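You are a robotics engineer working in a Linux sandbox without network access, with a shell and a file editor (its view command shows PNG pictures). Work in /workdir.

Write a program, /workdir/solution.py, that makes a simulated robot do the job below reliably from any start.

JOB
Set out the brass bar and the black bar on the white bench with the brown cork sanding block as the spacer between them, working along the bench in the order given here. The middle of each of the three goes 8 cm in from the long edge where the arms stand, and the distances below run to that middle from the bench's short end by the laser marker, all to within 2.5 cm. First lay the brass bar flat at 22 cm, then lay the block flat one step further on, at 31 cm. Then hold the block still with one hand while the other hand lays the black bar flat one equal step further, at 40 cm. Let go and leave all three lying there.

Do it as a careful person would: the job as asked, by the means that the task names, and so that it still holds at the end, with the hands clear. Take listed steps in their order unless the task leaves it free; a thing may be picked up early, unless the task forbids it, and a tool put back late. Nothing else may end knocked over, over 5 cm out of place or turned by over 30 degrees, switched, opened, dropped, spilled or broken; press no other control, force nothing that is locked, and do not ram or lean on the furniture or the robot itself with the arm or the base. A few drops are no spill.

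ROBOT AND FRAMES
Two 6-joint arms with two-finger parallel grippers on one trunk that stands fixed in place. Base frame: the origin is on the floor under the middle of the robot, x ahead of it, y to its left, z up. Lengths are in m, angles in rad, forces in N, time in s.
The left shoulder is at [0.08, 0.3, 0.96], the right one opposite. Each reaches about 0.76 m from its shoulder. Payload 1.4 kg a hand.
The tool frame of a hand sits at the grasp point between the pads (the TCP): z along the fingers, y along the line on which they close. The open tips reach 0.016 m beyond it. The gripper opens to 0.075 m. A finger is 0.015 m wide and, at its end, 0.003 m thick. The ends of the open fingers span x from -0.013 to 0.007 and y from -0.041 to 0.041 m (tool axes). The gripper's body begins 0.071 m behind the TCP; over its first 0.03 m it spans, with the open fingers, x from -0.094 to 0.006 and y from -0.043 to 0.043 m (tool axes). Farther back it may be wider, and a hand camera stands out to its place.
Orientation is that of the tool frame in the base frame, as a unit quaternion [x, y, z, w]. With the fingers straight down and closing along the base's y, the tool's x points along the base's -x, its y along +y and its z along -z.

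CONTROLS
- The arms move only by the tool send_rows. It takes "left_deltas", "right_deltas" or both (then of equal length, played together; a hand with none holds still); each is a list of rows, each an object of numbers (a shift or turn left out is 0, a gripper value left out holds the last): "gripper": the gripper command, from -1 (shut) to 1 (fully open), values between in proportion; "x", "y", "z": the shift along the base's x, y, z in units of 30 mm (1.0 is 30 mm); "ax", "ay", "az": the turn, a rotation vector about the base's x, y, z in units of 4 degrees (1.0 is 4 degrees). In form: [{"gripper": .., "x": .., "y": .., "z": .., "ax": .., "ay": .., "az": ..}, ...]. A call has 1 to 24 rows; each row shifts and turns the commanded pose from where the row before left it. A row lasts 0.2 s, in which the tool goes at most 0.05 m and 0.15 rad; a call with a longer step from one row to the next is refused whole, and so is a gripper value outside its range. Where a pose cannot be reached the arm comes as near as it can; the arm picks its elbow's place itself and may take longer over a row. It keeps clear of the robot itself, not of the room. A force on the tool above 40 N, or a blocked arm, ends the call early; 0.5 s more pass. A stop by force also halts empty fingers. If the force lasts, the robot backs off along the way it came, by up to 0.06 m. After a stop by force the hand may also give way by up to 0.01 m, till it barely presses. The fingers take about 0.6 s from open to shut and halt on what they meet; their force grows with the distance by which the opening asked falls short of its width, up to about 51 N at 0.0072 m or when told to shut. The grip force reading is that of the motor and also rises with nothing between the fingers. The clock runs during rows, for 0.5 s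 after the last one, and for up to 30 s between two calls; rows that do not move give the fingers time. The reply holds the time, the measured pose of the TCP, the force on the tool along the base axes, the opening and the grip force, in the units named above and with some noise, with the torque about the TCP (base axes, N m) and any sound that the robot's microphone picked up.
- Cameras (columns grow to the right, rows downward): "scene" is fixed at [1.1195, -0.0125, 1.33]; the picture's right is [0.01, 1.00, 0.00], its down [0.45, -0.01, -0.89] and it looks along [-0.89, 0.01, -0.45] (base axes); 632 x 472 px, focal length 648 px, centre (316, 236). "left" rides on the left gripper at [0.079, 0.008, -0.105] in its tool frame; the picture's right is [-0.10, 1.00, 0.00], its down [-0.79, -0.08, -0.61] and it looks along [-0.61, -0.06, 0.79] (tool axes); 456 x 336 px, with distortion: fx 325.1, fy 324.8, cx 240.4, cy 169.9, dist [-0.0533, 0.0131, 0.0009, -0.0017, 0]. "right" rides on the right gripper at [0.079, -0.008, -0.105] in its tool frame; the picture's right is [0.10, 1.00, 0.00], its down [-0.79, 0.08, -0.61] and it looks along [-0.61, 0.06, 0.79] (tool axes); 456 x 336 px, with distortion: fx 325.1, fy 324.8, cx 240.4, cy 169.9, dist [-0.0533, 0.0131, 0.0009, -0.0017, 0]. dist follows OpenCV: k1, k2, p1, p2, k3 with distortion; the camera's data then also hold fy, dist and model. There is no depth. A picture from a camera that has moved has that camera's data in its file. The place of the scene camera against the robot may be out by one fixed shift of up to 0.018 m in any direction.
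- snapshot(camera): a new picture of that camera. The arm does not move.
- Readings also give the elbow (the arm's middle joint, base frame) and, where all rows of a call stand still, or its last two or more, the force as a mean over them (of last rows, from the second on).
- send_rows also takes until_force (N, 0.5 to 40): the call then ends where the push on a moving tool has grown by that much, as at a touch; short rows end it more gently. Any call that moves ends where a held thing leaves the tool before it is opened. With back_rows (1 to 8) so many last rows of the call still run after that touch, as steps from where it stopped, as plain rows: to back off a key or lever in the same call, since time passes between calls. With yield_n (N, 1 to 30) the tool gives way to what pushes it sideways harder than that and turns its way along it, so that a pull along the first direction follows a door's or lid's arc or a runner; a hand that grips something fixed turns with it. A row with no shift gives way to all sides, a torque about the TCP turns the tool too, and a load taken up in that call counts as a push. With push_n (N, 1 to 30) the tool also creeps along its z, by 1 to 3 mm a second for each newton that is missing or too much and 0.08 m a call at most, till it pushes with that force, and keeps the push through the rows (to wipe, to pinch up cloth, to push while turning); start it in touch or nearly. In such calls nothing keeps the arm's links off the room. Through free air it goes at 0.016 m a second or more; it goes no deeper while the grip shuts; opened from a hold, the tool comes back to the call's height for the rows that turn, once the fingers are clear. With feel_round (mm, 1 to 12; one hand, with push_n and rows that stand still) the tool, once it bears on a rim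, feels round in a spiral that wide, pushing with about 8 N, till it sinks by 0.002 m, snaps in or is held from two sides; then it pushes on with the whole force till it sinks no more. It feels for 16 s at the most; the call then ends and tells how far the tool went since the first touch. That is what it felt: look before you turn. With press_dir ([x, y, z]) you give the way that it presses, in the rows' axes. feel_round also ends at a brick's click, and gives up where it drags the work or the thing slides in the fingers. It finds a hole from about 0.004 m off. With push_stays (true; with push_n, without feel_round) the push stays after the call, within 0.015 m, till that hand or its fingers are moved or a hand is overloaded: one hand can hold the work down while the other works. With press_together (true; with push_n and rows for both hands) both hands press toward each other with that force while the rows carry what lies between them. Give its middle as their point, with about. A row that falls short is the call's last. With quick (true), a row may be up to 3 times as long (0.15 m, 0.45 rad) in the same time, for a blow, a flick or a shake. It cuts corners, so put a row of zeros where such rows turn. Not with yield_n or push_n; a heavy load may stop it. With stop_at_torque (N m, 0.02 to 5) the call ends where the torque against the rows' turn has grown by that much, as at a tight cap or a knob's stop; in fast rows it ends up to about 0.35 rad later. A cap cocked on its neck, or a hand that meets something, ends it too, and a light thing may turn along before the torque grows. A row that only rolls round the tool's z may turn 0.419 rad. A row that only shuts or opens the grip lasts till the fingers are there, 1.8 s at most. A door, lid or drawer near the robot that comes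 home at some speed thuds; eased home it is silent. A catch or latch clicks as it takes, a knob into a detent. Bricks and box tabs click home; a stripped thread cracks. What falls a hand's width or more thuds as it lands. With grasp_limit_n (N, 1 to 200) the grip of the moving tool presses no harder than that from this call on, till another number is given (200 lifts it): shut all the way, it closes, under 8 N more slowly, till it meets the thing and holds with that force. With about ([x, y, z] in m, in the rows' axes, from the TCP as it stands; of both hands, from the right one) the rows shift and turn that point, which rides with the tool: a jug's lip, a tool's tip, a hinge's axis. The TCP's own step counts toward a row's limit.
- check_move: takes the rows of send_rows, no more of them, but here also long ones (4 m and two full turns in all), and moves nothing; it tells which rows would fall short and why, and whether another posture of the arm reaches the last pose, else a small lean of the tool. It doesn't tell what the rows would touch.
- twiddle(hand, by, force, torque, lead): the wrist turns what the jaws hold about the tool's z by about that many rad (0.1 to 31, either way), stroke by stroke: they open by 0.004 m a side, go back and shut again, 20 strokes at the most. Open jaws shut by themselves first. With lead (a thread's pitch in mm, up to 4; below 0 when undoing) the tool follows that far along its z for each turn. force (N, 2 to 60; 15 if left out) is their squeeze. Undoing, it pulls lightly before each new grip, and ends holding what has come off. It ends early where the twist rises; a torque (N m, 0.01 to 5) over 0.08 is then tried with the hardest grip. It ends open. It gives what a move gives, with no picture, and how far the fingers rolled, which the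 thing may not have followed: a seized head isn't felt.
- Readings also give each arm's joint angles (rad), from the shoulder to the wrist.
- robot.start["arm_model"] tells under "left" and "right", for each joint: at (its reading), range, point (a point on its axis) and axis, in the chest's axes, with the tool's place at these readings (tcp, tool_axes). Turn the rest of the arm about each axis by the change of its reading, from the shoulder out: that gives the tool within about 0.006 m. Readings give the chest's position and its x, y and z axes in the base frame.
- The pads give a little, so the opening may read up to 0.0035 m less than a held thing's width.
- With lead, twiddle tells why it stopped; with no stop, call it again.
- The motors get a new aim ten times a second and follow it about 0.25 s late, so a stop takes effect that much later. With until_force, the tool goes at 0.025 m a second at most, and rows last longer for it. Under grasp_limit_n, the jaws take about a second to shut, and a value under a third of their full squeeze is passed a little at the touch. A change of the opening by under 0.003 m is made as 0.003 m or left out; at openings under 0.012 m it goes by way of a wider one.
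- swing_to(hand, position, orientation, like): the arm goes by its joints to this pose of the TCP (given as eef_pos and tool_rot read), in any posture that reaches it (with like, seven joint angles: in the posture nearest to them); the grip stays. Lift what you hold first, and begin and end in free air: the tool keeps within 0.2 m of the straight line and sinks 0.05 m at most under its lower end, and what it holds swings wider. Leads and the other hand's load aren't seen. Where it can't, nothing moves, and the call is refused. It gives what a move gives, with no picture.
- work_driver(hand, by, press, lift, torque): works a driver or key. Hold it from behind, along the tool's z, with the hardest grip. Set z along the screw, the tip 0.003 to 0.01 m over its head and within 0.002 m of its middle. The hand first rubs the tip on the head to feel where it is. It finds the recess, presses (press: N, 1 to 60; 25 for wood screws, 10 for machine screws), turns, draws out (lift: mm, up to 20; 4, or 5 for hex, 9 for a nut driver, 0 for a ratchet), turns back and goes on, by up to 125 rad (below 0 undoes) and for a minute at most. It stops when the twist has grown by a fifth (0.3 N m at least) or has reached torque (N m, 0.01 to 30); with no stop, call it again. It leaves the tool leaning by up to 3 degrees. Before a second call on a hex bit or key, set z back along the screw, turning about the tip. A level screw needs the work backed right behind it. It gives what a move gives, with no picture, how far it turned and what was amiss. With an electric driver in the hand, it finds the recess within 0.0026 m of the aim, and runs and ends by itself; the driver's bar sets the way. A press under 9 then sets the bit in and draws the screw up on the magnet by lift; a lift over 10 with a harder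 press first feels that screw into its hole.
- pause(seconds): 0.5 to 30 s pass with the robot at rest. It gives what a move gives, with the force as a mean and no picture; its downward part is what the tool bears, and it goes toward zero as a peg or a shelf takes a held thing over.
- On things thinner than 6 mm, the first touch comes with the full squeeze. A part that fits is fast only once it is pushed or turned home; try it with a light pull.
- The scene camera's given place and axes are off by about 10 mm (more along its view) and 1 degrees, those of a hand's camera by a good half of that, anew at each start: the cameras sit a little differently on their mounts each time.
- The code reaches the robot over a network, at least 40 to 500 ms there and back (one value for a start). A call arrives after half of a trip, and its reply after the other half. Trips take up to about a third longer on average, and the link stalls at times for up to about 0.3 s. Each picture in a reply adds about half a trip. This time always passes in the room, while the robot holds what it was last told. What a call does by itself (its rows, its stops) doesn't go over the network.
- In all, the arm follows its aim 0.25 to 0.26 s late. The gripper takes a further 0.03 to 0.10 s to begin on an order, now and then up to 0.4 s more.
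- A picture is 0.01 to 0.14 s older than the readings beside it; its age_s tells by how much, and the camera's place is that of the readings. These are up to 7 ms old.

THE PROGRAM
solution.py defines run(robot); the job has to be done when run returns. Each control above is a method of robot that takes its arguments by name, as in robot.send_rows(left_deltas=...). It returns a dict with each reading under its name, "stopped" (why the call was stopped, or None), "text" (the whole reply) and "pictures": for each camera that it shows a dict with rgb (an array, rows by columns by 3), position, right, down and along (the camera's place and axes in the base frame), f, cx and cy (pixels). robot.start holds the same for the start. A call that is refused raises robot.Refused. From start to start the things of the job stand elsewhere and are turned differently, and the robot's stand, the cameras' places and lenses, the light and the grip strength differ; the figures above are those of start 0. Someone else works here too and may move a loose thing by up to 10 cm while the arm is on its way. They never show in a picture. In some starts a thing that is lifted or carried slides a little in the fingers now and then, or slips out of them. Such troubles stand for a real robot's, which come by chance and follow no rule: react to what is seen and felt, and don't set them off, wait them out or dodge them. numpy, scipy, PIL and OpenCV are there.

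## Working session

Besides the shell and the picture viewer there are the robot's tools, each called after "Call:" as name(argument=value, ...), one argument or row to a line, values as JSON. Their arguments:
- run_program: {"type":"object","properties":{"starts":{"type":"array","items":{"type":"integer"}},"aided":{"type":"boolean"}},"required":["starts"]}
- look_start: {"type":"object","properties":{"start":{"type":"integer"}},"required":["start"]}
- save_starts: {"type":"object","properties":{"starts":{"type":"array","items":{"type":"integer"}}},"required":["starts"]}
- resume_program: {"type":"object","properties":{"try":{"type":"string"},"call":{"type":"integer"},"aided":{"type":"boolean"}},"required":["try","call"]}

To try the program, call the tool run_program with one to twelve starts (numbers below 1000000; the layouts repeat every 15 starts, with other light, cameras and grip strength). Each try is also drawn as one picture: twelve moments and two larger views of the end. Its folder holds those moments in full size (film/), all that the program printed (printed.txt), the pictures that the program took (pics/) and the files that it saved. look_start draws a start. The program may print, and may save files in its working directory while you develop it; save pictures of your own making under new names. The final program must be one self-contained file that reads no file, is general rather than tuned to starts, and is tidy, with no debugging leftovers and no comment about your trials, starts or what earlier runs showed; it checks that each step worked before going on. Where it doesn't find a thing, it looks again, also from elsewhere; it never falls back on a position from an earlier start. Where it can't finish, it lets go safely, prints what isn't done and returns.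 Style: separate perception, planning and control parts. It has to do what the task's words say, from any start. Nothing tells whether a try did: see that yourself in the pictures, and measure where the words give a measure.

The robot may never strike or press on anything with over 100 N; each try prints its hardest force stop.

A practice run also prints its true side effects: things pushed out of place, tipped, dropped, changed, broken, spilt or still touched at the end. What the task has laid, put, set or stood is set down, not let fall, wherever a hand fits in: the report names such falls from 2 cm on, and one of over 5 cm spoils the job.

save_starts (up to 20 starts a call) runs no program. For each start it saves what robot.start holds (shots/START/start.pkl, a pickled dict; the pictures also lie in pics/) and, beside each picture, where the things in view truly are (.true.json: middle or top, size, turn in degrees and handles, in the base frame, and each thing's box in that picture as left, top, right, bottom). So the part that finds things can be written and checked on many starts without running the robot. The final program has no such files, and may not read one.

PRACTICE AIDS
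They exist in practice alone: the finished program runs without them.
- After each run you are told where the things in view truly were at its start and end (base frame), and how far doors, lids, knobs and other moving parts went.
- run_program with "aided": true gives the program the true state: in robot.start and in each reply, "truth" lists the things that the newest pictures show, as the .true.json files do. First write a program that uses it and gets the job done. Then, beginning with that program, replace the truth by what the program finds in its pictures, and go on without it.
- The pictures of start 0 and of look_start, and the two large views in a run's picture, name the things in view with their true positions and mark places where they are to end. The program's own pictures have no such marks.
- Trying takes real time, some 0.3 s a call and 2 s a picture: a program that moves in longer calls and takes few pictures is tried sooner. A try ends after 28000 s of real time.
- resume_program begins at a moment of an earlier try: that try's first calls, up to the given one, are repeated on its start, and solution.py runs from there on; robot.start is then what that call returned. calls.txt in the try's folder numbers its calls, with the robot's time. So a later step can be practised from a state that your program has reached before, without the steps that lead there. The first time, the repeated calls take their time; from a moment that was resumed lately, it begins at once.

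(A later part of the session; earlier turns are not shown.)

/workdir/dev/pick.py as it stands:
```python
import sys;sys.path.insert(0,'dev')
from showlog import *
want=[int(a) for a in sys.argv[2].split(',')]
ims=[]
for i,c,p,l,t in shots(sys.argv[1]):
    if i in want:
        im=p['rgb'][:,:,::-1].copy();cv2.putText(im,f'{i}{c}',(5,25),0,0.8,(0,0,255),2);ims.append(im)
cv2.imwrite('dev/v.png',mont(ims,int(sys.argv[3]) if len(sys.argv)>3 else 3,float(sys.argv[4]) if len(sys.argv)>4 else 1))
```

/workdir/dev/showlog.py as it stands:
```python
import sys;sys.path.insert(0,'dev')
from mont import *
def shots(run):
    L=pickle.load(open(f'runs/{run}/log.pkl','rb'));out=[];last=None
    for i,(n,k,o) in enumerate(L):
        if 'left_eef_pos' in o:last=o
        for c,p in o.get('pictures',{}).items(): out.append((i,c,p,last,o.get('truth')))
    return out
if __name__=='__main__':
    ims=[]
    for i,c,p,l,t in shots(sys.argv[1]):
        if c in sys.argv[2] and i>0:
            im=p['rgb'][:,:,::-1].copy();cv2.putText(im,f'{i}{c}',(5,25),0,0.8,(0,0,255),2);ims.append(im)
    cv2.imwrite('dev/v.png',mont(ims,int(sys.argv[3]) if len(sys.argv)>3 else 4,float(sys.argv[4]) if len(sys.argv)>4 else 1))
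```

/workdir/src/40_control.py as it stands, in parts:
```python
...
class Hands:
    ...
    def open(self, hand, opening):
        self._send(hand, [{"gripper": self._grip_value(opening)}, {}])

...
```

View /workdir/dev/v.png

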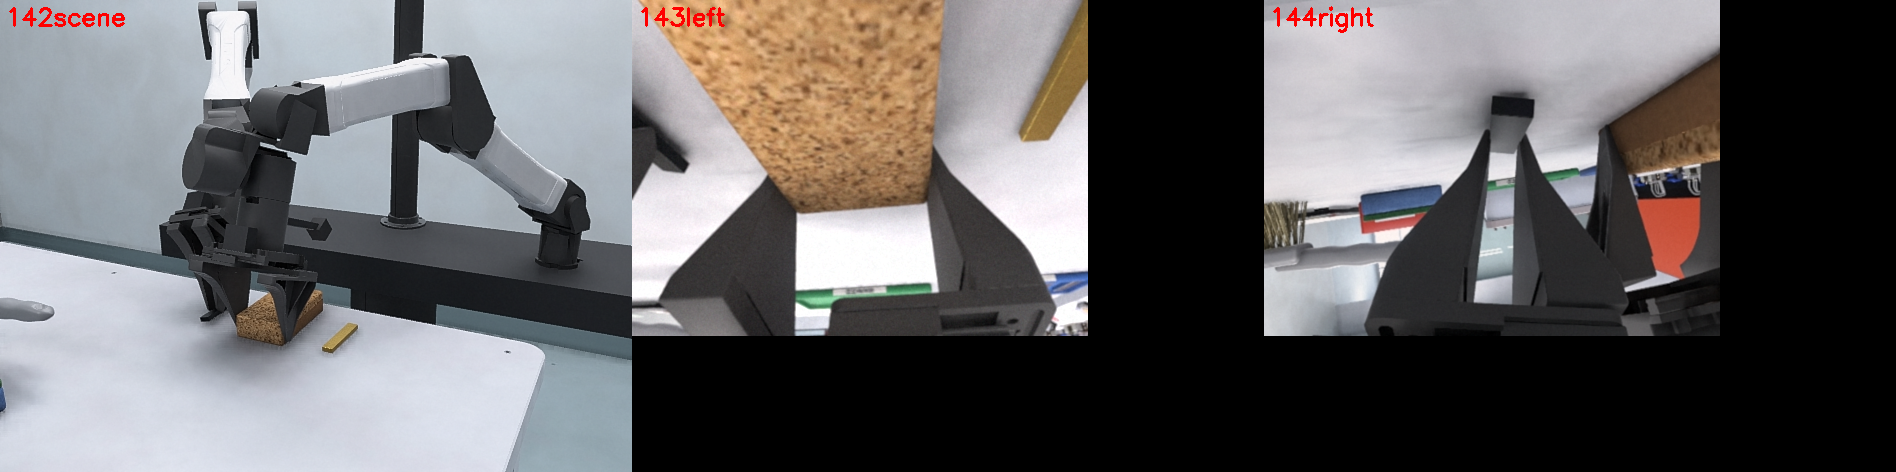

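```bash
cd /workdir && cat > dev/moves.py <<'EOF'
import sys,pickle,numpy as np
TN={'brass bar':'brass','sanding block':'block','black aluminium bar':'black'}
for run in sys.argv[1:]:
    L=pickle.load(open(f'runs/{run}/log.pkl','rb'));last={};print('==',run)
    for i,(n,k,o) in enumerate(L):
        for t in o.get('truth',[]):
            if t['name'] in TN:
                c=np.r_[np.array(t['centre'])*1000,t['yaw']]
                if t['name'] in last and np.abs(c-last[t['name']]).max()>2.5:
                    h='left' if 'left_deltas' in k else 'right'
                    print(i,n[:4],TN[t['name']],last[t['name']].round(),'->',c.round(),h[0],o.get(h+'_gripper_width'),np.round(np.array(o.get(h+'_eef_pos',0))*1000),(o.get('stopped') or '')[:80],'HEARD' if 'heard' in o.get('text','') else '')
                    last[t['name']]=c
                last.setdefault(t['name'],c)
EOF
python3 dev/moves.py 008_start5 008_start12 008_start13 | cut -c1-230
```

```text
== 008_start5
24 send brass [557. 241. 878. -90.] -> [ 520.  291.  878. -102.] l 0.0749 [558. 238. 926.]  
38 send brass [ 520.  291.  878. -102.] -> [ 517.  291.  885. -103.] l 0.0118 [518. 290. 901.]  
39 send brass [ 517.  291.  885. -103.] -> [ 520.  291.  894. -103.] l 0.0118 [521. 290. 910.]  
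40 send brass [ 520.  291.  894. -103.] -> [514. 245. 878. -96.] l 0.0 [507. 214. 920.] stopped in row 7 (left hand): the held thing left the tool; the commanded pose i 
55 send brass [514. 245. 878. -96.] -> [509. 246. 885. -97.] l 0.0118 [510. 244. 901.]  
56 send brass [509. 246. 885. -97.] -> [515. 245. 896. -97.] l 0.0118 [516. 243. 913.]  
57 send brass [515. 245. 896. -97.] -> [ 485.  110.  878. -114.] l 0.0 [483. 115. 927.] stopped in row 11 (left hand): the held thing left the tool; the commanded pose  
77 send brass [ 485.  110.  878. -114.] -> [ 481.  111.  887. -115.] l 0.0118 [483. 107. 904.]  
78 send brass [ 481.  111.  887. -115.] -> [ 485.  109.  897. -115.] l 0.0118 [488. 107. 914.]  
79 send brass [ 485.  109.  897. -115.] -> [482. 118. 904. -92.] l 0.0118 [484. 115. 922.]  
81 send brass [482. 118. 904. -92.] -> [481. 117. 901. -91.] l 0.0118 [484. 114. 918.]  
82 send brass [481. 117. 901. -91.] -> [486. 114. 878. -91.] l 0.0118 [487. 110. 895.]  
103 send block [631. 126. 890.   0.] -> [630. 127. 913.   0.] l 0.0612 [634. 125. 927.]  
104 send block [630. 127. 913.   0.] -> [598.  62. 912.   0.] l 0.0612 [602.  58. 926.]  
105 send block [598.  62. 912.   0.] -> [477.  30. 914.   0.] l 0.0612 [480.  25. 928.]  
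106 send block [477.  30. 914.   0.] -> [479.  28. 898.   0.] l 0.0612 [482.  23. 910.]  
107 send block [479.  28. 898.   0.] -> [479.  28. 892.   0.] l 0.0612 [482.  23. 905.]  
125 send black [ 557. -145.  878.  -90.] -> [ 553. -147.  882.  -89.] r 0.0118 [ 556. -149.  892.]  
126 send black [ 553. -147.  882.  -89.] -> [ 558. -145.  900.  -89.] r 0.0118 [ 560. -147.  910.]  
127 send black [ 558. -145.  900.  -89.] -> [ 483. -147.  907.  -89.] r 0.0118 [ 485. -147.  917.]  
128 send black [ 483. -147.  907.  -89.] -> [ 481. -145.  904.  -89.] r 0.0118 [ 482. -145.  914.]  
138 send black [ 481. -145.  904.  -89.] -> [477. -69. 895. -89.] r 0.0118 [479. -71. 905.]  
139 send black [477. -69. 895. -89.] -> [479. -65. 894. -89.] r 0.0118 [481. -68. 904.]  
140 send black [479. -65. 894. -89.] -> [482. -62. 880. -89.] r 0.0118 [484. -66. 889.]  
141 send black [482. -62. 880. -89.] -> [485. -60. 880. -89.] r 0.0118 [487. -64. 889.]  
== 008_start12
30 send brass [583. 273. 878. -90.] -> [579. 273. 884. -90.] l 0.0117 [582. 271. 901.]  
31 send brass [579. 273. 884. -90.] -> [585. 272. 897. -90.] l 0.0117 [588. 271. 914.]  
32 send brass [585. 272. 897. -90.] -> [531. 236. 901. -90.] l 0.0117 [534. 234. 919.]  
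33 send brass [531. 236. 901. -90.] -> [479. 166. 899. -90.] l 0.0117 [482. 163. 916.]  
34 send brass [479. 166. 899. -90.] -> [477. 166. 881. -90.] l 0.0117 [480. 164. 898.]  
35 send brass [477. 166. 881. -90.] -> [479. 166. 878. -90.] l 0.0117 [482. 164. 895.]  
53 send block [633. 182. 890.   0.] -> [634. 183. 920.   0.] l 0.0611 [637. 183. 932.]  
54 send block [634. 183. 920.   0.] -> [633. 183. 914.   0.] l 0.0611 [636. 182. 927.]  
55 send block [633. 183. 914.   0.] -> [596. 117. 901.   0.] l 0.0611 [599. 113. 915.]  
56 send block [596. 117. 901.   0.] -> [597. 116. 909.   0.] l 0.0611 [600. 113. 923.]  
57 send block [597. 116. 909.   0.] -> [478.  79. 917.   0.] l 0.0611 [480.  75. 930.]  
58 send block [478.  79. 917.   0.] -> [478.  79. 914.   0.] l 0.0611 [480.  75. 927.]  
59 send block [478.  79. 914.   0.] -> [478.  78. 895.   0.] l 0.0611 [481.  75. 907.]  
60 send block [478.  78. 895.   0.] -> [478.  78. 891.   0.] l 0.0611 [481.  76. 903.]  
71 send black [ 595. -183.  878.  -90.] -> [ 608. -117.  878.  -89.] r 0.0749 [ 592. -181.  920.]  
86 send black [ 608. -117.  878.  -89.] -> [ 606. -116.  886.  -89.] r 0.0117 [ 609. -117.  898.]  
87 send black [ 606. -116.  886.  -89.] -> [ 608. -115.  893.  -89.] r 0.0117 [ 611. -116.  904.]  
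88 send black [ 608. -115.  893.  -89.] -> [484. -95. 908. -89.] r 0.0117 [486. -95. 919.]  
89 send black [484. -95. 908. -89.] -> [479. -94. 902. -90.] r 0.0117 [481. -94. 912.]  
100 send black [479. -94. 902. -90.] -> [477. -19. 899. -90.] r 0.0117 [479. -22. 910.]  
101 send black [477. -19. 899. -90.] -> [479. -13. 896. -90.] r 0.0117 [482. -16. 906.]  
102 send black [479. -13. 896. -90.] -> [483. -10. 881. -89.] r 0.0117 [485. -12. 892.]  
104 send black [483. -10. 881. -89.] -> [486.  -8. 880. -89.] r 0.0117 [488. -11. 890.]  
== 008_start13
29 send block [439. 123. 890.   0.] -> [436. 127. 899.   0.] l 0.0612 [439. 124. 912.]  
30 send block [436. 127. 899.   0.] -> [439. 125. 910.   0.] l 0.0612 [443. 123. 923.]  
31 send block [439. 125. 910.   0.] -> [517. 123. 921.   0.] l 0.0612 [520. 121. 934.]  
32 send block [517. 123. 921.   0.] -> [516. 124. 917.   0.] l 0.0612 [519. 122. 930.]  
33 send block [516. 124. 917.   0.] -> [513. 126. 909.   0.] l 0.0612 [516. 123. 922.]  
34 send block [513. 126. 909.   0.] -> [516. 125. 890.   0.] l 0.0612 [520. 123. 903.]  
48 send brass [414. 248. 878. -90.] -> [413. 249. 892. -90.] l 0.0117 [418. 249. 910.]  
49 send brass [413. 249. 892. -90.] -> [415. 249. 898. -90.] l 0.0117 [420. 248. 916.]  
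50 send brass [415. 249. 898. -90.] -> [382. 118. 904. -90.] l 0.0117 [386. 112. 921.]  
51 send brass [382. 118. 904. -90.] -> [381. 117. 901. -90.] l 0.0117 [385. 112. 918.]  
52 send brass [381. 117. 901. -90.] -> [384. 115. 878. -90.] l 0.0117 [388. 110. 895.]  
70 send block [516. 125. 890.   0.] -> [514. 128. 902.  -1.] l 0.0612 [518. 126. 916.]  
71 send block [514. 128. 902.  -1.] -> [516. 128. 910.   0.] l 0.0612 [520. 125. 924.]  
72 send block [516. 128. 910.   0.] -> [483.  64. 911.   0.] l 0.0612 [485.  59. 925.]  
73 send block [483.  64. 911.   0.] -> [383.  27. 912.   1.] l 0.0612 [384.  21. 926.]  
74 send block [383.  27. 912.   1.] -> [381.  26. 891.   0.] l 0.0612 [382.  20. 905.]  
93 send black [ 407. -142.  878.  -90.] -> [ 409. -139.  878.  -90.] r 0.0117 [ 415. -144.  883.]  
94 send black [ 409. -139.  878.  -90.] -> [ 405. -142.  889.  -90.] r 0.0117 [ 411. -146.  894.]  
95 send black [ 405. -142.  889.  -90.] -> [ 411. -138.  901.  -90.] r 0.0126 [ 417. -143.  906.]  
96 send black [ 411. -138.  901.  -90.] -> [ 411. -139.  878.  -91.] r 0.0279 [ 416. -142.  907.]  
111 send black [ 411. -139.  878.  -91.] -> [ 414. -134.  878.  -92.] r 0.0117 [ 423. -139.  883.]  
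112 send black [ 414. -134.  878.  -92.] -> [ 415. -134.  892.  -92.] r 0.0117 [ 424. -139.  897.]  
113 send black [ 415. -134.  892.  -92.] -> [ 416. -134.  901.  -92.] r 0.0117 [ 424. -138.  906.]  
114 send black [ 416. -134.  901.  -92.] -> [ 388. -143.  905.  -91.] r 0.0117 [ 397. -146.  911.]  
115 send black [ 388. -143.  905.  -91.] -> [ 383. -144.  900.  -90.] r 0.0117 [ 392. -148.  905.]  
125 send black [ 383. -144.  900.  -90.] -> [377. -69. 897. -90.] r 0.0117 [386. -75. 902.]  
126 send black [377. -69. 897. -90.] -> [383. -64. 895. -90.] r 0.0117 [392. -70. 900.]  
127 send black [383. -64. 895. -90.] -> [388. -58. 880. -90.] r 0.0117 [397. -64. 885.]  
128 send black [388. -58. 880. -90.] -> [391. -55. 880. -90.] r 0.0117 [400. -62. 884.]  
136 send block [381.  26. 891.   0.] -> [379.  29. 890.   1.] l 0.075 [417.  25. 897.]  
156 send black [391. -55. 880. -90.] -> [389. -58. 888. -90.] r 0.0117 [393. -65. 895.]  
157 send black [389. -58. 888. -90.] -> [393. -54. 899. -90.] r 0.0117 [398. -60. 905.]  
158 send black [393. -54. 899. -90.] -> [ 383. -141.  907.  -90.] r 0.0117 [ 386. -147.  912.]  
159 send black [ 383. -141.  907.  -90.] -> [ 382. -144.  905.  -90.] r 0.0117 [ 385. -149.  910.]  
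169 send black [ 382. -144.  905.  -90.] -> [378. -73. 894. -90.] r 0.0117 [381. -79. 899.]  
170 send black [378. -73. 894. -90.] -> [381. -64. 898. -90.] r 0.0117 [384. -70. 903.]  
171 send black [381. -64. 898. -90.] -> [383. -61. 880. -90.] r 0.0117 [386. -68. 884.]  
172 send black [383. -61. 880. -90.] -> [386. -58. 880. -90.] r 0.0117 [389. -66. 884.]  
```

```bash
cd /workdir && grep -E "^(9[2-7]|12[5-9]|13[0-9]) " runs/008_start13/trace.txt | cut -c1-250; grep -E "^(3[6-9]|4[0-2]|5[4-9]|7[5-9]) " runs/008_start5/trace.txt | cut -c1-250;  python3 - <<'EOF'
import pickle,numpy as np
L=pickle.load(open('/workdir/runs/008_start5/log.pkl','rb'))
print(L[40][2]['text'])
L=pickle.load(open('/workdir/runs/008_start13/log.pkl','rb'))
print(L[95][2]['text'])
print(L[96][2]['text'][-200:])
EOF
grep -B2 -A12 "looking for the brass" runs/008_start5/trace.txt | cut -c1-250
```

```text
92 113.0 take/lower/press/_push right n 1 cmd [ 0.  0. -5.] got [ 0.3 -0.4 -0.3] true [ 408.3 -137.6  889.7] lean 46 F [-4.1, 0.2, 8.3] w 0.0402 0.2  
93 114.4 lay_beside_held_block/pick_up/take/shut right n 2 cmd [0 0 0] got [2.7 1.1 0.3] true [ 410.9 -136.5  890.1] lean 47 F [-1.8, 0.3, 5.6] w 0.0117 53.9  
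94 115.8 lay_beside_held_block/carry/move_level/move right n 3 cmd [ 5.8  2.8 34. ] got [-3.2 -1.9 11.6] true [ 407.9 -138.4  901.4] lean 45 F [0.3, 0.3, -3.7] w 0.0117 54.6  
95 116.7 lay_beside_held_block/carry/move_level/move right n 1 cmd [ 3.6  2.1 10.5] got [ 5.6  2.8 12. ] true [ 413.2 -135.6  913.5] lean 47 F [-0.6, -0.2, -4.0] w 0.0126 0.2  
96 117.9 carry/release/release/open right n 2 cmd [0 0 0] got [-0.6  0.6  0.6] true [ 412.6 -135.   914.1] lean 47 F [0.0, 0.0, -3.0] w 0.0279 0.0  
97 119.1 release/release/move_level/move right n 3 cmd [ 0.4  0.2 22.1] got [ 0.7  0.9 22. ] true [ 413.2 -134.2  935.9] lean 47 F [-1.9, -1.9, -4.2] w 0.0279 0.1  
125 154.6 lay_beside_held_block/carry/move_level/move right n 7 cmd [ 0.8 77.8 -4.7] got [-4.9 72.4 -3.5] true [381.1 -68.2 908.8] lean 46 F [-2.1, -2.2, -0.7] w 0.0117 54.3  
126 155.4 lay_beside_held_block/carry/settle/move right n 1 cmd [ 5.7  5.4 -1.2] got [ 5.8  5.  -2.1] true [386.7 -63.2 906.9] lean 46 F [-2.8, -3.7, 0.1] w 0.0117 53.8  
127 156.8 lay_beside_held_block/set_down/lower/_push right n 4 cmd [ -0.1   0.4 -21.3] got [  5.    5.8 -15. ] true [391.6 -57.3 892.2] lean 47 F [0.2, -0.7, 2.0] w 0.0117 53.8  
128 157.7 set_down/lower/press/_push right n 1 cmd [ 0.  0. -5.] got [ 2.9  2.1 -0.6] true [394.4 -55.2 891.7] lean 48 F [-0.2, -0.3, 3.3] w 0.0117 53.8  
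129 work/lay/lay_beside_held_block/set_down/release {'camera': 'scene'}
130 work/lay/lay_beside_held_block/set_down/release {'camera': 'left'}
131 work/lay/lay_beside_held_block/set_down/release {'camera': 'right'}
132 159.5 set_down/release/release/open right n 2 cmd [0 0 0] got [1.1 3.7 1.8] true [395.3 -51.6 893.6] lean 49 F [0.1, -0.1, 3.0] w 0.0276 0.1  
133 160.9 release/release/move_level/move right n 4 cmd [ 9.6 11.5 34.6] got [ 3.2  4.8 16.5] true [398.3 -46.8 910. ] lean 49 F [-0.3, -0.1, -3.0] w 0.0276 0.0  
134 161.7 release/release/move_level/move right n 1 cmd [-2.8 -4.5  5.6] got [-2.5 -3.8  8.3] true [395.9 -50.6 918.2] lean 49 F [0.8, 0.6, -1.8] w 0.0276 0.1  
135 164.0 work/lay/lay_beside_held_block/move right n 8 cmd [-10.  -89.6  18.4] got [ -8.5 -83.9  22.3] true [ 389.4 -134.2  939.2] lean 45 F [2.3, 2.9, 0.6] w 0.0276 0.0  
136 166.0 lay_beside_held_block/release/release/open left n 2 cmd [0 0 0] got [-1.7 -0.2  0.5] true [415.6  34.1 894.6] lean 9 F [0.4, -0.2, 0.2] w 0.075 0.0  
137 167.8 release/release/move_level/move left n 6 cmd [-2.   0.6 55. ] got [ 0.   1.1 47.7] true [415.8  35.  942.2] lean 9 F [-5.5, 4.0, -2.4] w 0.075 0.1  
138 170.8 make_way_for/rest/travel/move left n 12 cmd [-109.9  272.2   55.2] got [-106.   271.8   55. ] true [303.8 300.  998.1] lean 5 F [3.3, 0.2, 1.8] w 0.075 0.1  
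139 172.5 look_at/look_from/travel/move right n 5 cmd [-39.6  73.3  22.7] got [-40.2  64.7  23.2] true [350.1 -69.4 961.2] lean 20 F [-1.1, -4.1, -2.7] w 0.0747 0.0  
36 43.5 take/lower/press/_push left n 1 cmd [ 0.  0. -5.] got [ 0.   0.  -0.4] true [517.  297.1 891.1] lean 31 F [1.9, -0.1, 9.1] w 0.0398 0.0  
37 44.8 transfer/pick_up/take/shut left n 2 cmd [0 0 0] got [ 2.1 -0.2 -0.1] true [519.1 296.9 891. ] lean 31 F [0.3, -0.4, 6.6] w 0.0118 55.1  
38 46.3 transfer/carry/move_level/move left n 3 cmd [ 3.1  0.4 33.8] got [-3.9 -0.2  8.1] true [515.1 296.7 899.2] lean 30 F [-5.0, 1.3, -1.9] w 0.0118 54.7  
39 47.4 transfer/carry/move_level/move left n 2 cmd [ 4.   0.3 13.8] got [3.5 0.  9.8] true [518.6 296.7 909. ] lean 31 F [-2.6, 1.3, -3.4] w 0.0118 55.4  
40 49.9 transfer/carry/move_level/move left n 15 cmd [ -42.1 -177.3    4.2] got [-14.  -75.9   9.9] true [505.4 221.  918.7] lean 32 F [0.2, 0.5, -0.7] w 0.0 42.2  stopped in row 7 (left hand): the held thing left the tool; the commanded pose is now 
41 51.2 carry/release/release/open left n 2 cmd [0 0 0] got [0.  0.1 0. ] true [505.4 221.1 918.7] lean 32 F [-0.2, -0.7, 0.1] w 0.03 0.0  
42 52.4 release/release/move_level/move left n 3 cmd [ 0.1  0.1 21.9] got [-1.6  0.6 13.4] true [503.7 221.7 932.2] lean 30 F [-1.0, 0.6, -2.8] w 0.03 0.1  
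54 66.5 transfer/pick_up/take/shut left n 2 cmd [0 0 0] got [ 1.5 -0.2  0.3] true [512.2 249.7 891.9] lean 31 F [1.0, 0.7, 7.3] w 0.0118 54.6  
55 68.1 transfer/carry/move_level/move left n 3 cmd [ 2.5 -0.6 34.7] got [-5.2  0.6  8.1] true [507.  250.2 900.2] lean 29 F [1.5, 0.5, -2.3] w 0.0118 55.5  
56 69.2 transfer/carry/move_level/move left n 2 cmd [ 5.3 -0.5 13.8] got [ 5.7 -0.9 12.1] true [512.7 249.4 912.1] lean 31 F [2.5, 0.9, -1.7] w 0.0118 54.3  
57 72.3 transfer/carry/move_level/move left n 11 cmd [ -36.9 -130.2    1.8] got [ -32.5 -127.9   14.1] true [481.7 121.7 926. ] lean 32 F [-0.2, -0.5, -0.1] w 0.0 42.8  stopped in row 11 (left hand): the held thing left the tool; the commanded pose i
58 73.6 carry/release/release/open left n 2 cmd [0 0 0] got [0.1 0.2 0. ] true [481.8 121.9 926. ] lean 32 F [0.0, 0.5, -0.2] w 0.03 0.1  
59 74.8 release/release/move_level/move left n 3 cmd [ 0.1  0.  21.9] got [-0.6  0.3 14.2] true [481.2 122.3 940.3] lean 31 F [-1.9, 1.7, -3.0] w 0.03 0.0  
75 95.2 take/lower/press/_push left n 1 cmd [ 0.  0. -5.] got [ 0.  -0.3 -0.3] true [481.1 114.2 892.3] lean 30 F [2.8, -0.9, 7.2] w 0.0396 0.1  
76 96.4 transfer/pick_up/take/shut left n 2 cmd [0 0 0] got [ 2.5 -1.   0. ] true [483.6 113.3 892.2] lean 31 F [0.8, 0.1, 5.8] w 0.0118 54.8  
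77 98.0 transfer/carry/move_level/move left n 3 cmd [ 3.3 -1.8 34.3] got [-4.4  0.8 10.2] true [479.2 114.  902.6] lean 29 F [0.9, -0.1, -0.7] w 0.0118 55.3  
78 98.9 transfer/carry/move_level/move left n 1 cmd [ 4.5 -0.7 11.7] got [ 4.9 -0.4  9.6] true [484.2 113.6 912.1] lean 31 F [-1.6, 0.3, -2.5] w 0.0118 54.5  
79 101.4 transfer/carry/move_level/move left n 9 cmd [-5.4  7.   2.1] got [-4.5  8.1  7.7] true [479.5 120.9 919.6] lean 31 F [-1.8, 2.4, -2.1] w 0.0118 55.2  
time_s: 49.9
left_eef_pos: [0.5073, 0.2138, 0.9203]
left_tool_rot: [0.072, 0.959, -0.009, 0.276]
left_wrist_force: [0.2, 0.5, -0.7]
left_wrist_torque: [-0.01, 0.03, -0.02]
left_gripper_width: 0.0
left_finger_force: 42.2
left_joint angles: [0.204, 0.389, 0.0, 1.648, 0.548, 1.621, 0.04]
left_elbow: [0.1779, 0.2753, 1.204]
right_eef_pos: [0.3061, -0.2986, 0.9904]
right_tool_rot: [-0.021, 0.999, 0.002, 0.035]
right_wrist_force: [0.7, 0.0, -0.1]
right_wrist_torque: [0.02, -0.01, 0.0]
right_gripper_width: 0.0749
right_finger_force: 0.0
right_joint angles: [0.009, 0.005, 0.0, 1.77, 1.297, 1.566, -0.033]
right_elbow: [0.0811, -0.2998, 1.224]
left joints allow a turn about the tool's z of: [2.094, -2.094]
chest position: [0.0001, 0.0001, 0.9598]
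chest axes: [[1.0, 0.0, 0.0], [0.0, 1.0, 0.0], [0.0, 0.0, 1.0]]
stopped in row 7 (left hand): the held thing left the tool; the commanded pose is now the measured one
time_s: 116.7
left_eef_pos: [0.3123, 0.2928, 0.9943]
left_tool_rot: [0.025, 0.998, 0.007, 0.06]
left_wrist_force: [0.1, -0.5, -1.9]
left_wrist_torque: [0.03, -0.07, 0.05]
left_gripper_width: 0.075
left_finger_force: 0.1
left_joint angles: [0.042, -0.019, 0.0, 1.773, 1.265, 1.588, -0.009]
left_elbow: [0.075, 0.2988, 1.224]
right_eef_pos: [0.417, -0.1431, 0.9063]
right_tool_rot: [-0.005, 0.925, -0.005, 0.38]
right_wrist_force: [-0.6, -0.2, -4.0]
right_wrist_torque: [0.03, -0.06, -0.05]
right_gripper_width: 0.0126
right_finger_force: 0.2
right_joint angles: [0.529, 0.075, 0.0, 2.192, 0.169, 1.939, 0.38]
right_elbow: [0.094, -0.2802, 1.2232]
right joints allow a turn about the tool's z of: [1.745, -2.443]
chest position: [0.0, -0.0001, 0.96]
chest axes: [[1.0, 0.0, 0.0], [0.0, 1.0, 0.0], [0.0, 0.0, 1.0]]
ht_elbow: [0.094, -0.2802, 1.2232]
right joints allow a turn about the tool's z of: [1.745, -2.443]
chest position: [0.0, -0.0001, 0.96]
chest axes: [[1.0, 0.0, 0.0], [0.0, 1.0, 0.0], [0.0, 0.0, 1.0]]
64 find/look_at/look_from/look/look {'camera': 'left'}
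      seen [397.2 338.7   0.4 873.8] [14, 15] cork 0 [632. 130.   0.] e[1. 4. 0.] hints []
>>> looking for the brass bar
65 84.6 find/rest/travel/move left n 9 cmd [-134.4  170.2   42.5] got [-130.6  164.8   39.1] true [303.9 294.9 995.3] lean 5 F [2.1, -1.4, 0.2] w 0.0749 0.0  
66 transfer/pick_up/find/look/look {'camera': 'scene'}
      seen [397.1 338.8   0.4 873.8] [15, 16] black1 [ 558. -143.    0.] e[1. 2. 0.] | cork 1 [632. 130.   0.] e[1. 4. 0.] | brass1 [485. 113. -22.] e[-0.  3.  2.] hints []
67 87.6 look_at/look_from/travel/move left n 9 cmd [ 137.  -169.2  -38.3] got [ 131.9 -165.3  -35.2] true [437.9 133.9 957.7] lean 30 F [-3.9, 2.7, -2.3] w 0.0749 0.0  
68 find/look_at/look_from/look/look {'camera': 'left'}
      seen [396.7 338.5   0.4 874. ] [16, 16] black0 [ 558. -143.    0.] e[1. 2. 0.] | cork 0 [632. 130.   0.] e[1. 4. 0.] | brass1 [485. 113. -23.] e[-0.  3.  1.] hints []
69 lay/transfer/pick_up/look/look {'camera': 'scene'}
      seen [396.7 338.5   0.4 874.2] [17, 17] black1 [ 558. -143.    0.] e[1. 2. 0.] | cork 1 [632. 130.   0.] e[1. 4. 0.] | brass1 [485. 113. -23.] e[-0.  3.  1.] hints []
70 90.1 transfer/pick_up/take/move left n 4 cmd [ 42.9 -18.8 -35.1] got [ 42.7 -18.8 -35.1] true [480.1 115.  923. ] lean 30 F [-5.4, 1.8, -1.2] w 0.0749 0.1  
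71 transfer/pick_up/take/look/look {'camera': 'left'}
      seen [396.8 338.4   0.5 874.2] [17, 17] black1 [ 558. -143.    0.] e[1. 2. 0.] | cork 0 [632. 130.   0.] e[1. 4. 0.] | brass1 [485. 113. -23.] e[-0.  3.  1.] hints []
72 91.7 transfer/pick_up/take/move left n 2 cmd [-0.   0.5 -8.1] got [ 4.6 -1.6 -2.3] true [485.1 113.2 920.7] lean 31 F [3.9, -2.3, 3.9] w 0.0398 0.0  
```

```bash
cd /workdir && grep -A14 "^59 " runs/008_start5/trace.txt | cut -c1-220; python3 dev/pick.py 008_start5 61,62,63,64,66 3 0.8; python3 - <<'EOF'
import pickle,numpy as np
for r in ('008_start0','008_start5'):
  L=pickle.load(open(f'/workdir/runs/{r}/log.pkl','rb'));seen={}
  for n,k,o in L:
    for t in o.get('truth',[]): seen.setdefault(t['name'],t)
  for n,t in seen.items(): print(n,{k:v for k,v in t.items() if k in('centre','top','size','yaw')})
EOF
```

```text
59 74.8 release/release/move_level/move left n 3 cmd [ 0.1  0.  21.9] got [-0.6  0.3 14.2] true [481.2 122.3 940.3] lean 31 F [-1.9, 1.7, -3.0] w 0.03 0.0  
60 75.7 release/release/move_level/move left n 1 cmd [ 0.7 -0.3  7.7] got [ 0.2 -0.3  4.2] true [481.4 122.  944.5] lean 31 F [-0.4, 1.2, -3.0] w 0.03 0.1  
>>> the brass bar slipped out of the fingers
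61 78.6 free_hands/rest/travel/move left n 11 cmd [-179.2  182.    51. ] got [-175.2  180.6   61.8] true [ 304.1  298.7 1009. ] lean 6 F [3.3, 0.0, 1.3] w 0.03 0.0  
62 run/work/check_row/look/look {'camera': 'scene'}
      seen [398.5 339.2   0.3 873.4] [13, 15] black1 [ 559. -143.    0.] e[2. 2. 0.] | cork 1 [634. 130.  -0.] e[ 3.  4. -0.] | brass1 [486. 113. -22.] e[1. 3. 2.] hints []
63 81.7 look_at/look_from/travel/move left n 9 cmd [ 137.7 -172.6  -52.3] got [ 132.8 -168.6  -51.6] true [439.  133.9 955.1] lean 29 F [1.2, -0.8, 1.3] w 0.0749 0.1  
64 find/look_at/look_from/look/look {'camera': 'left'}
      seen [397.2 338.7   0.4 873.8] [14, 15] cork 0 [632. 130.   0.] e[1. 4. 0.] hints []
>>> looking for the brass bar
65 84.6 find/rest/travel/move left n 9 cmd [-134.4  170.2   42.5] got [-130.6  164.8   39.1] true [303.9 294.9 995.3] lean 5 F [2.1, -1.4, 0.2] w 0.0749 0.0  
66 transfer/pick_up/find/look/look {'camera': 'scene'}
      seen [397.1 338.8   0.4 873.8] [15, 16] black1 [ 558. -143.    0.] e[1. 2. 0.] | cork 1 [632. 130.   0.] e[1. 4. 0.] | brass1 [485. 113. -22.] e[-0.  3.  2.] hints []
67 87.6 look_at/look_from/travel/move left n 9 cmd [ 137.  -169.2  -38.3] got [ 131.9 -165.3  -35.2] true [437.9 133.9 957.7] lean 30 F [-3.9, 2.7, -2.3] w 0.0749 0.0  
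68 find/look_at/look_from/look/look {'camera': 'left'}
brass bar {'centre': [0.509, 0.174, 0.878], 'size': [0.013, 0.07, 0.006], 'yaw': -90.0}
sanding block {'centre': [0.577, 0.1, 0.89], 'size': [0.11, 0.062, 0.03], 'yaw': 0.0}
black aluminium bar {'centre': [0.542, -0.143, 0.878], 'size': [0.013, 0.07, 0.006], 'yaw': -90.0}
bench brush {'centre': [0.642, -0.32, 0.914], 'size': [0.284, 0.036, 0.078], 'yaw': -87.0}
sponge {'centre': [0.73, -0.22, 0.891]}
steel bar {'centre': [0.84, 0.195, 0.882], 'size': [0.013, 0.07, 0.006], 'yaw': -88.0}
blanks tray {'centre': [0.84, 0.16, 0.881], 'size': [0.19, 0.1, 0.012], 'yaw': -90.0}
marked-parts tray {'centre': [0.84, -0.06, 0.881], 'size': [0.19, 0.1, 0.012], 'yaw': -90.0}
scrap tin {'centre': [0.85, -0.25, 0.9], 'size': [0.11, 0.085, 0.05], 'yaw': -87.0}
white bench top {'top': [0.7, -0.34, 0.875], 'size': [1.23, 0.69], 'yaw': -90.0}
brass bar {'centre': [0.557, 0.241, 0.878], 'size': [0.013, 0.07, 0.006], 'yaw': -90.0}
sanding block {'centre': [0.631, 0.126, 0.89], 'size': [0.11, 0.062, 0.03], 'yaw': 0.0}
black aluminium bar {'centre': [0.557, -0.145, 0.878], 'size': [0.013, 0.07, 0.006], 'yaw': -90.0}
bench brush {'centre': [0.692, -0.27, 0.914], 'size': [0.284, 0.036, 0.078], 'yaw': -87.0}
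sponge {'centre': [0.78, -0.17, 0.891]}
steel bar {'centre': [0.888, 0.28, 0.882], 'size': [0.013, 0.07, 0.006], 'yaw': -93.0}
blanks tray {'centre': [0.89, 0.21, 0.881], 'size': [0.19, 0.1, 0.012], 'yaw': -90.0}
marked-parts tray {'centre': [0.89, -0.01, 0.881], 'size': [0.19, 0.1, 0.012], 'yaw': -90.0}
scrap tin {'centre': [0.9, -0.2, 0.9], 'size': [0.11, 0.085, 0.05], 'yaw': -87.0}
white bench top {'top': [0.75, -0.29, 0.875], 'size': [1.23, 0.69], 'yaw': -90.0}
parts scale tare button {'centre': [0.884, -0.435, 0.894]}
```

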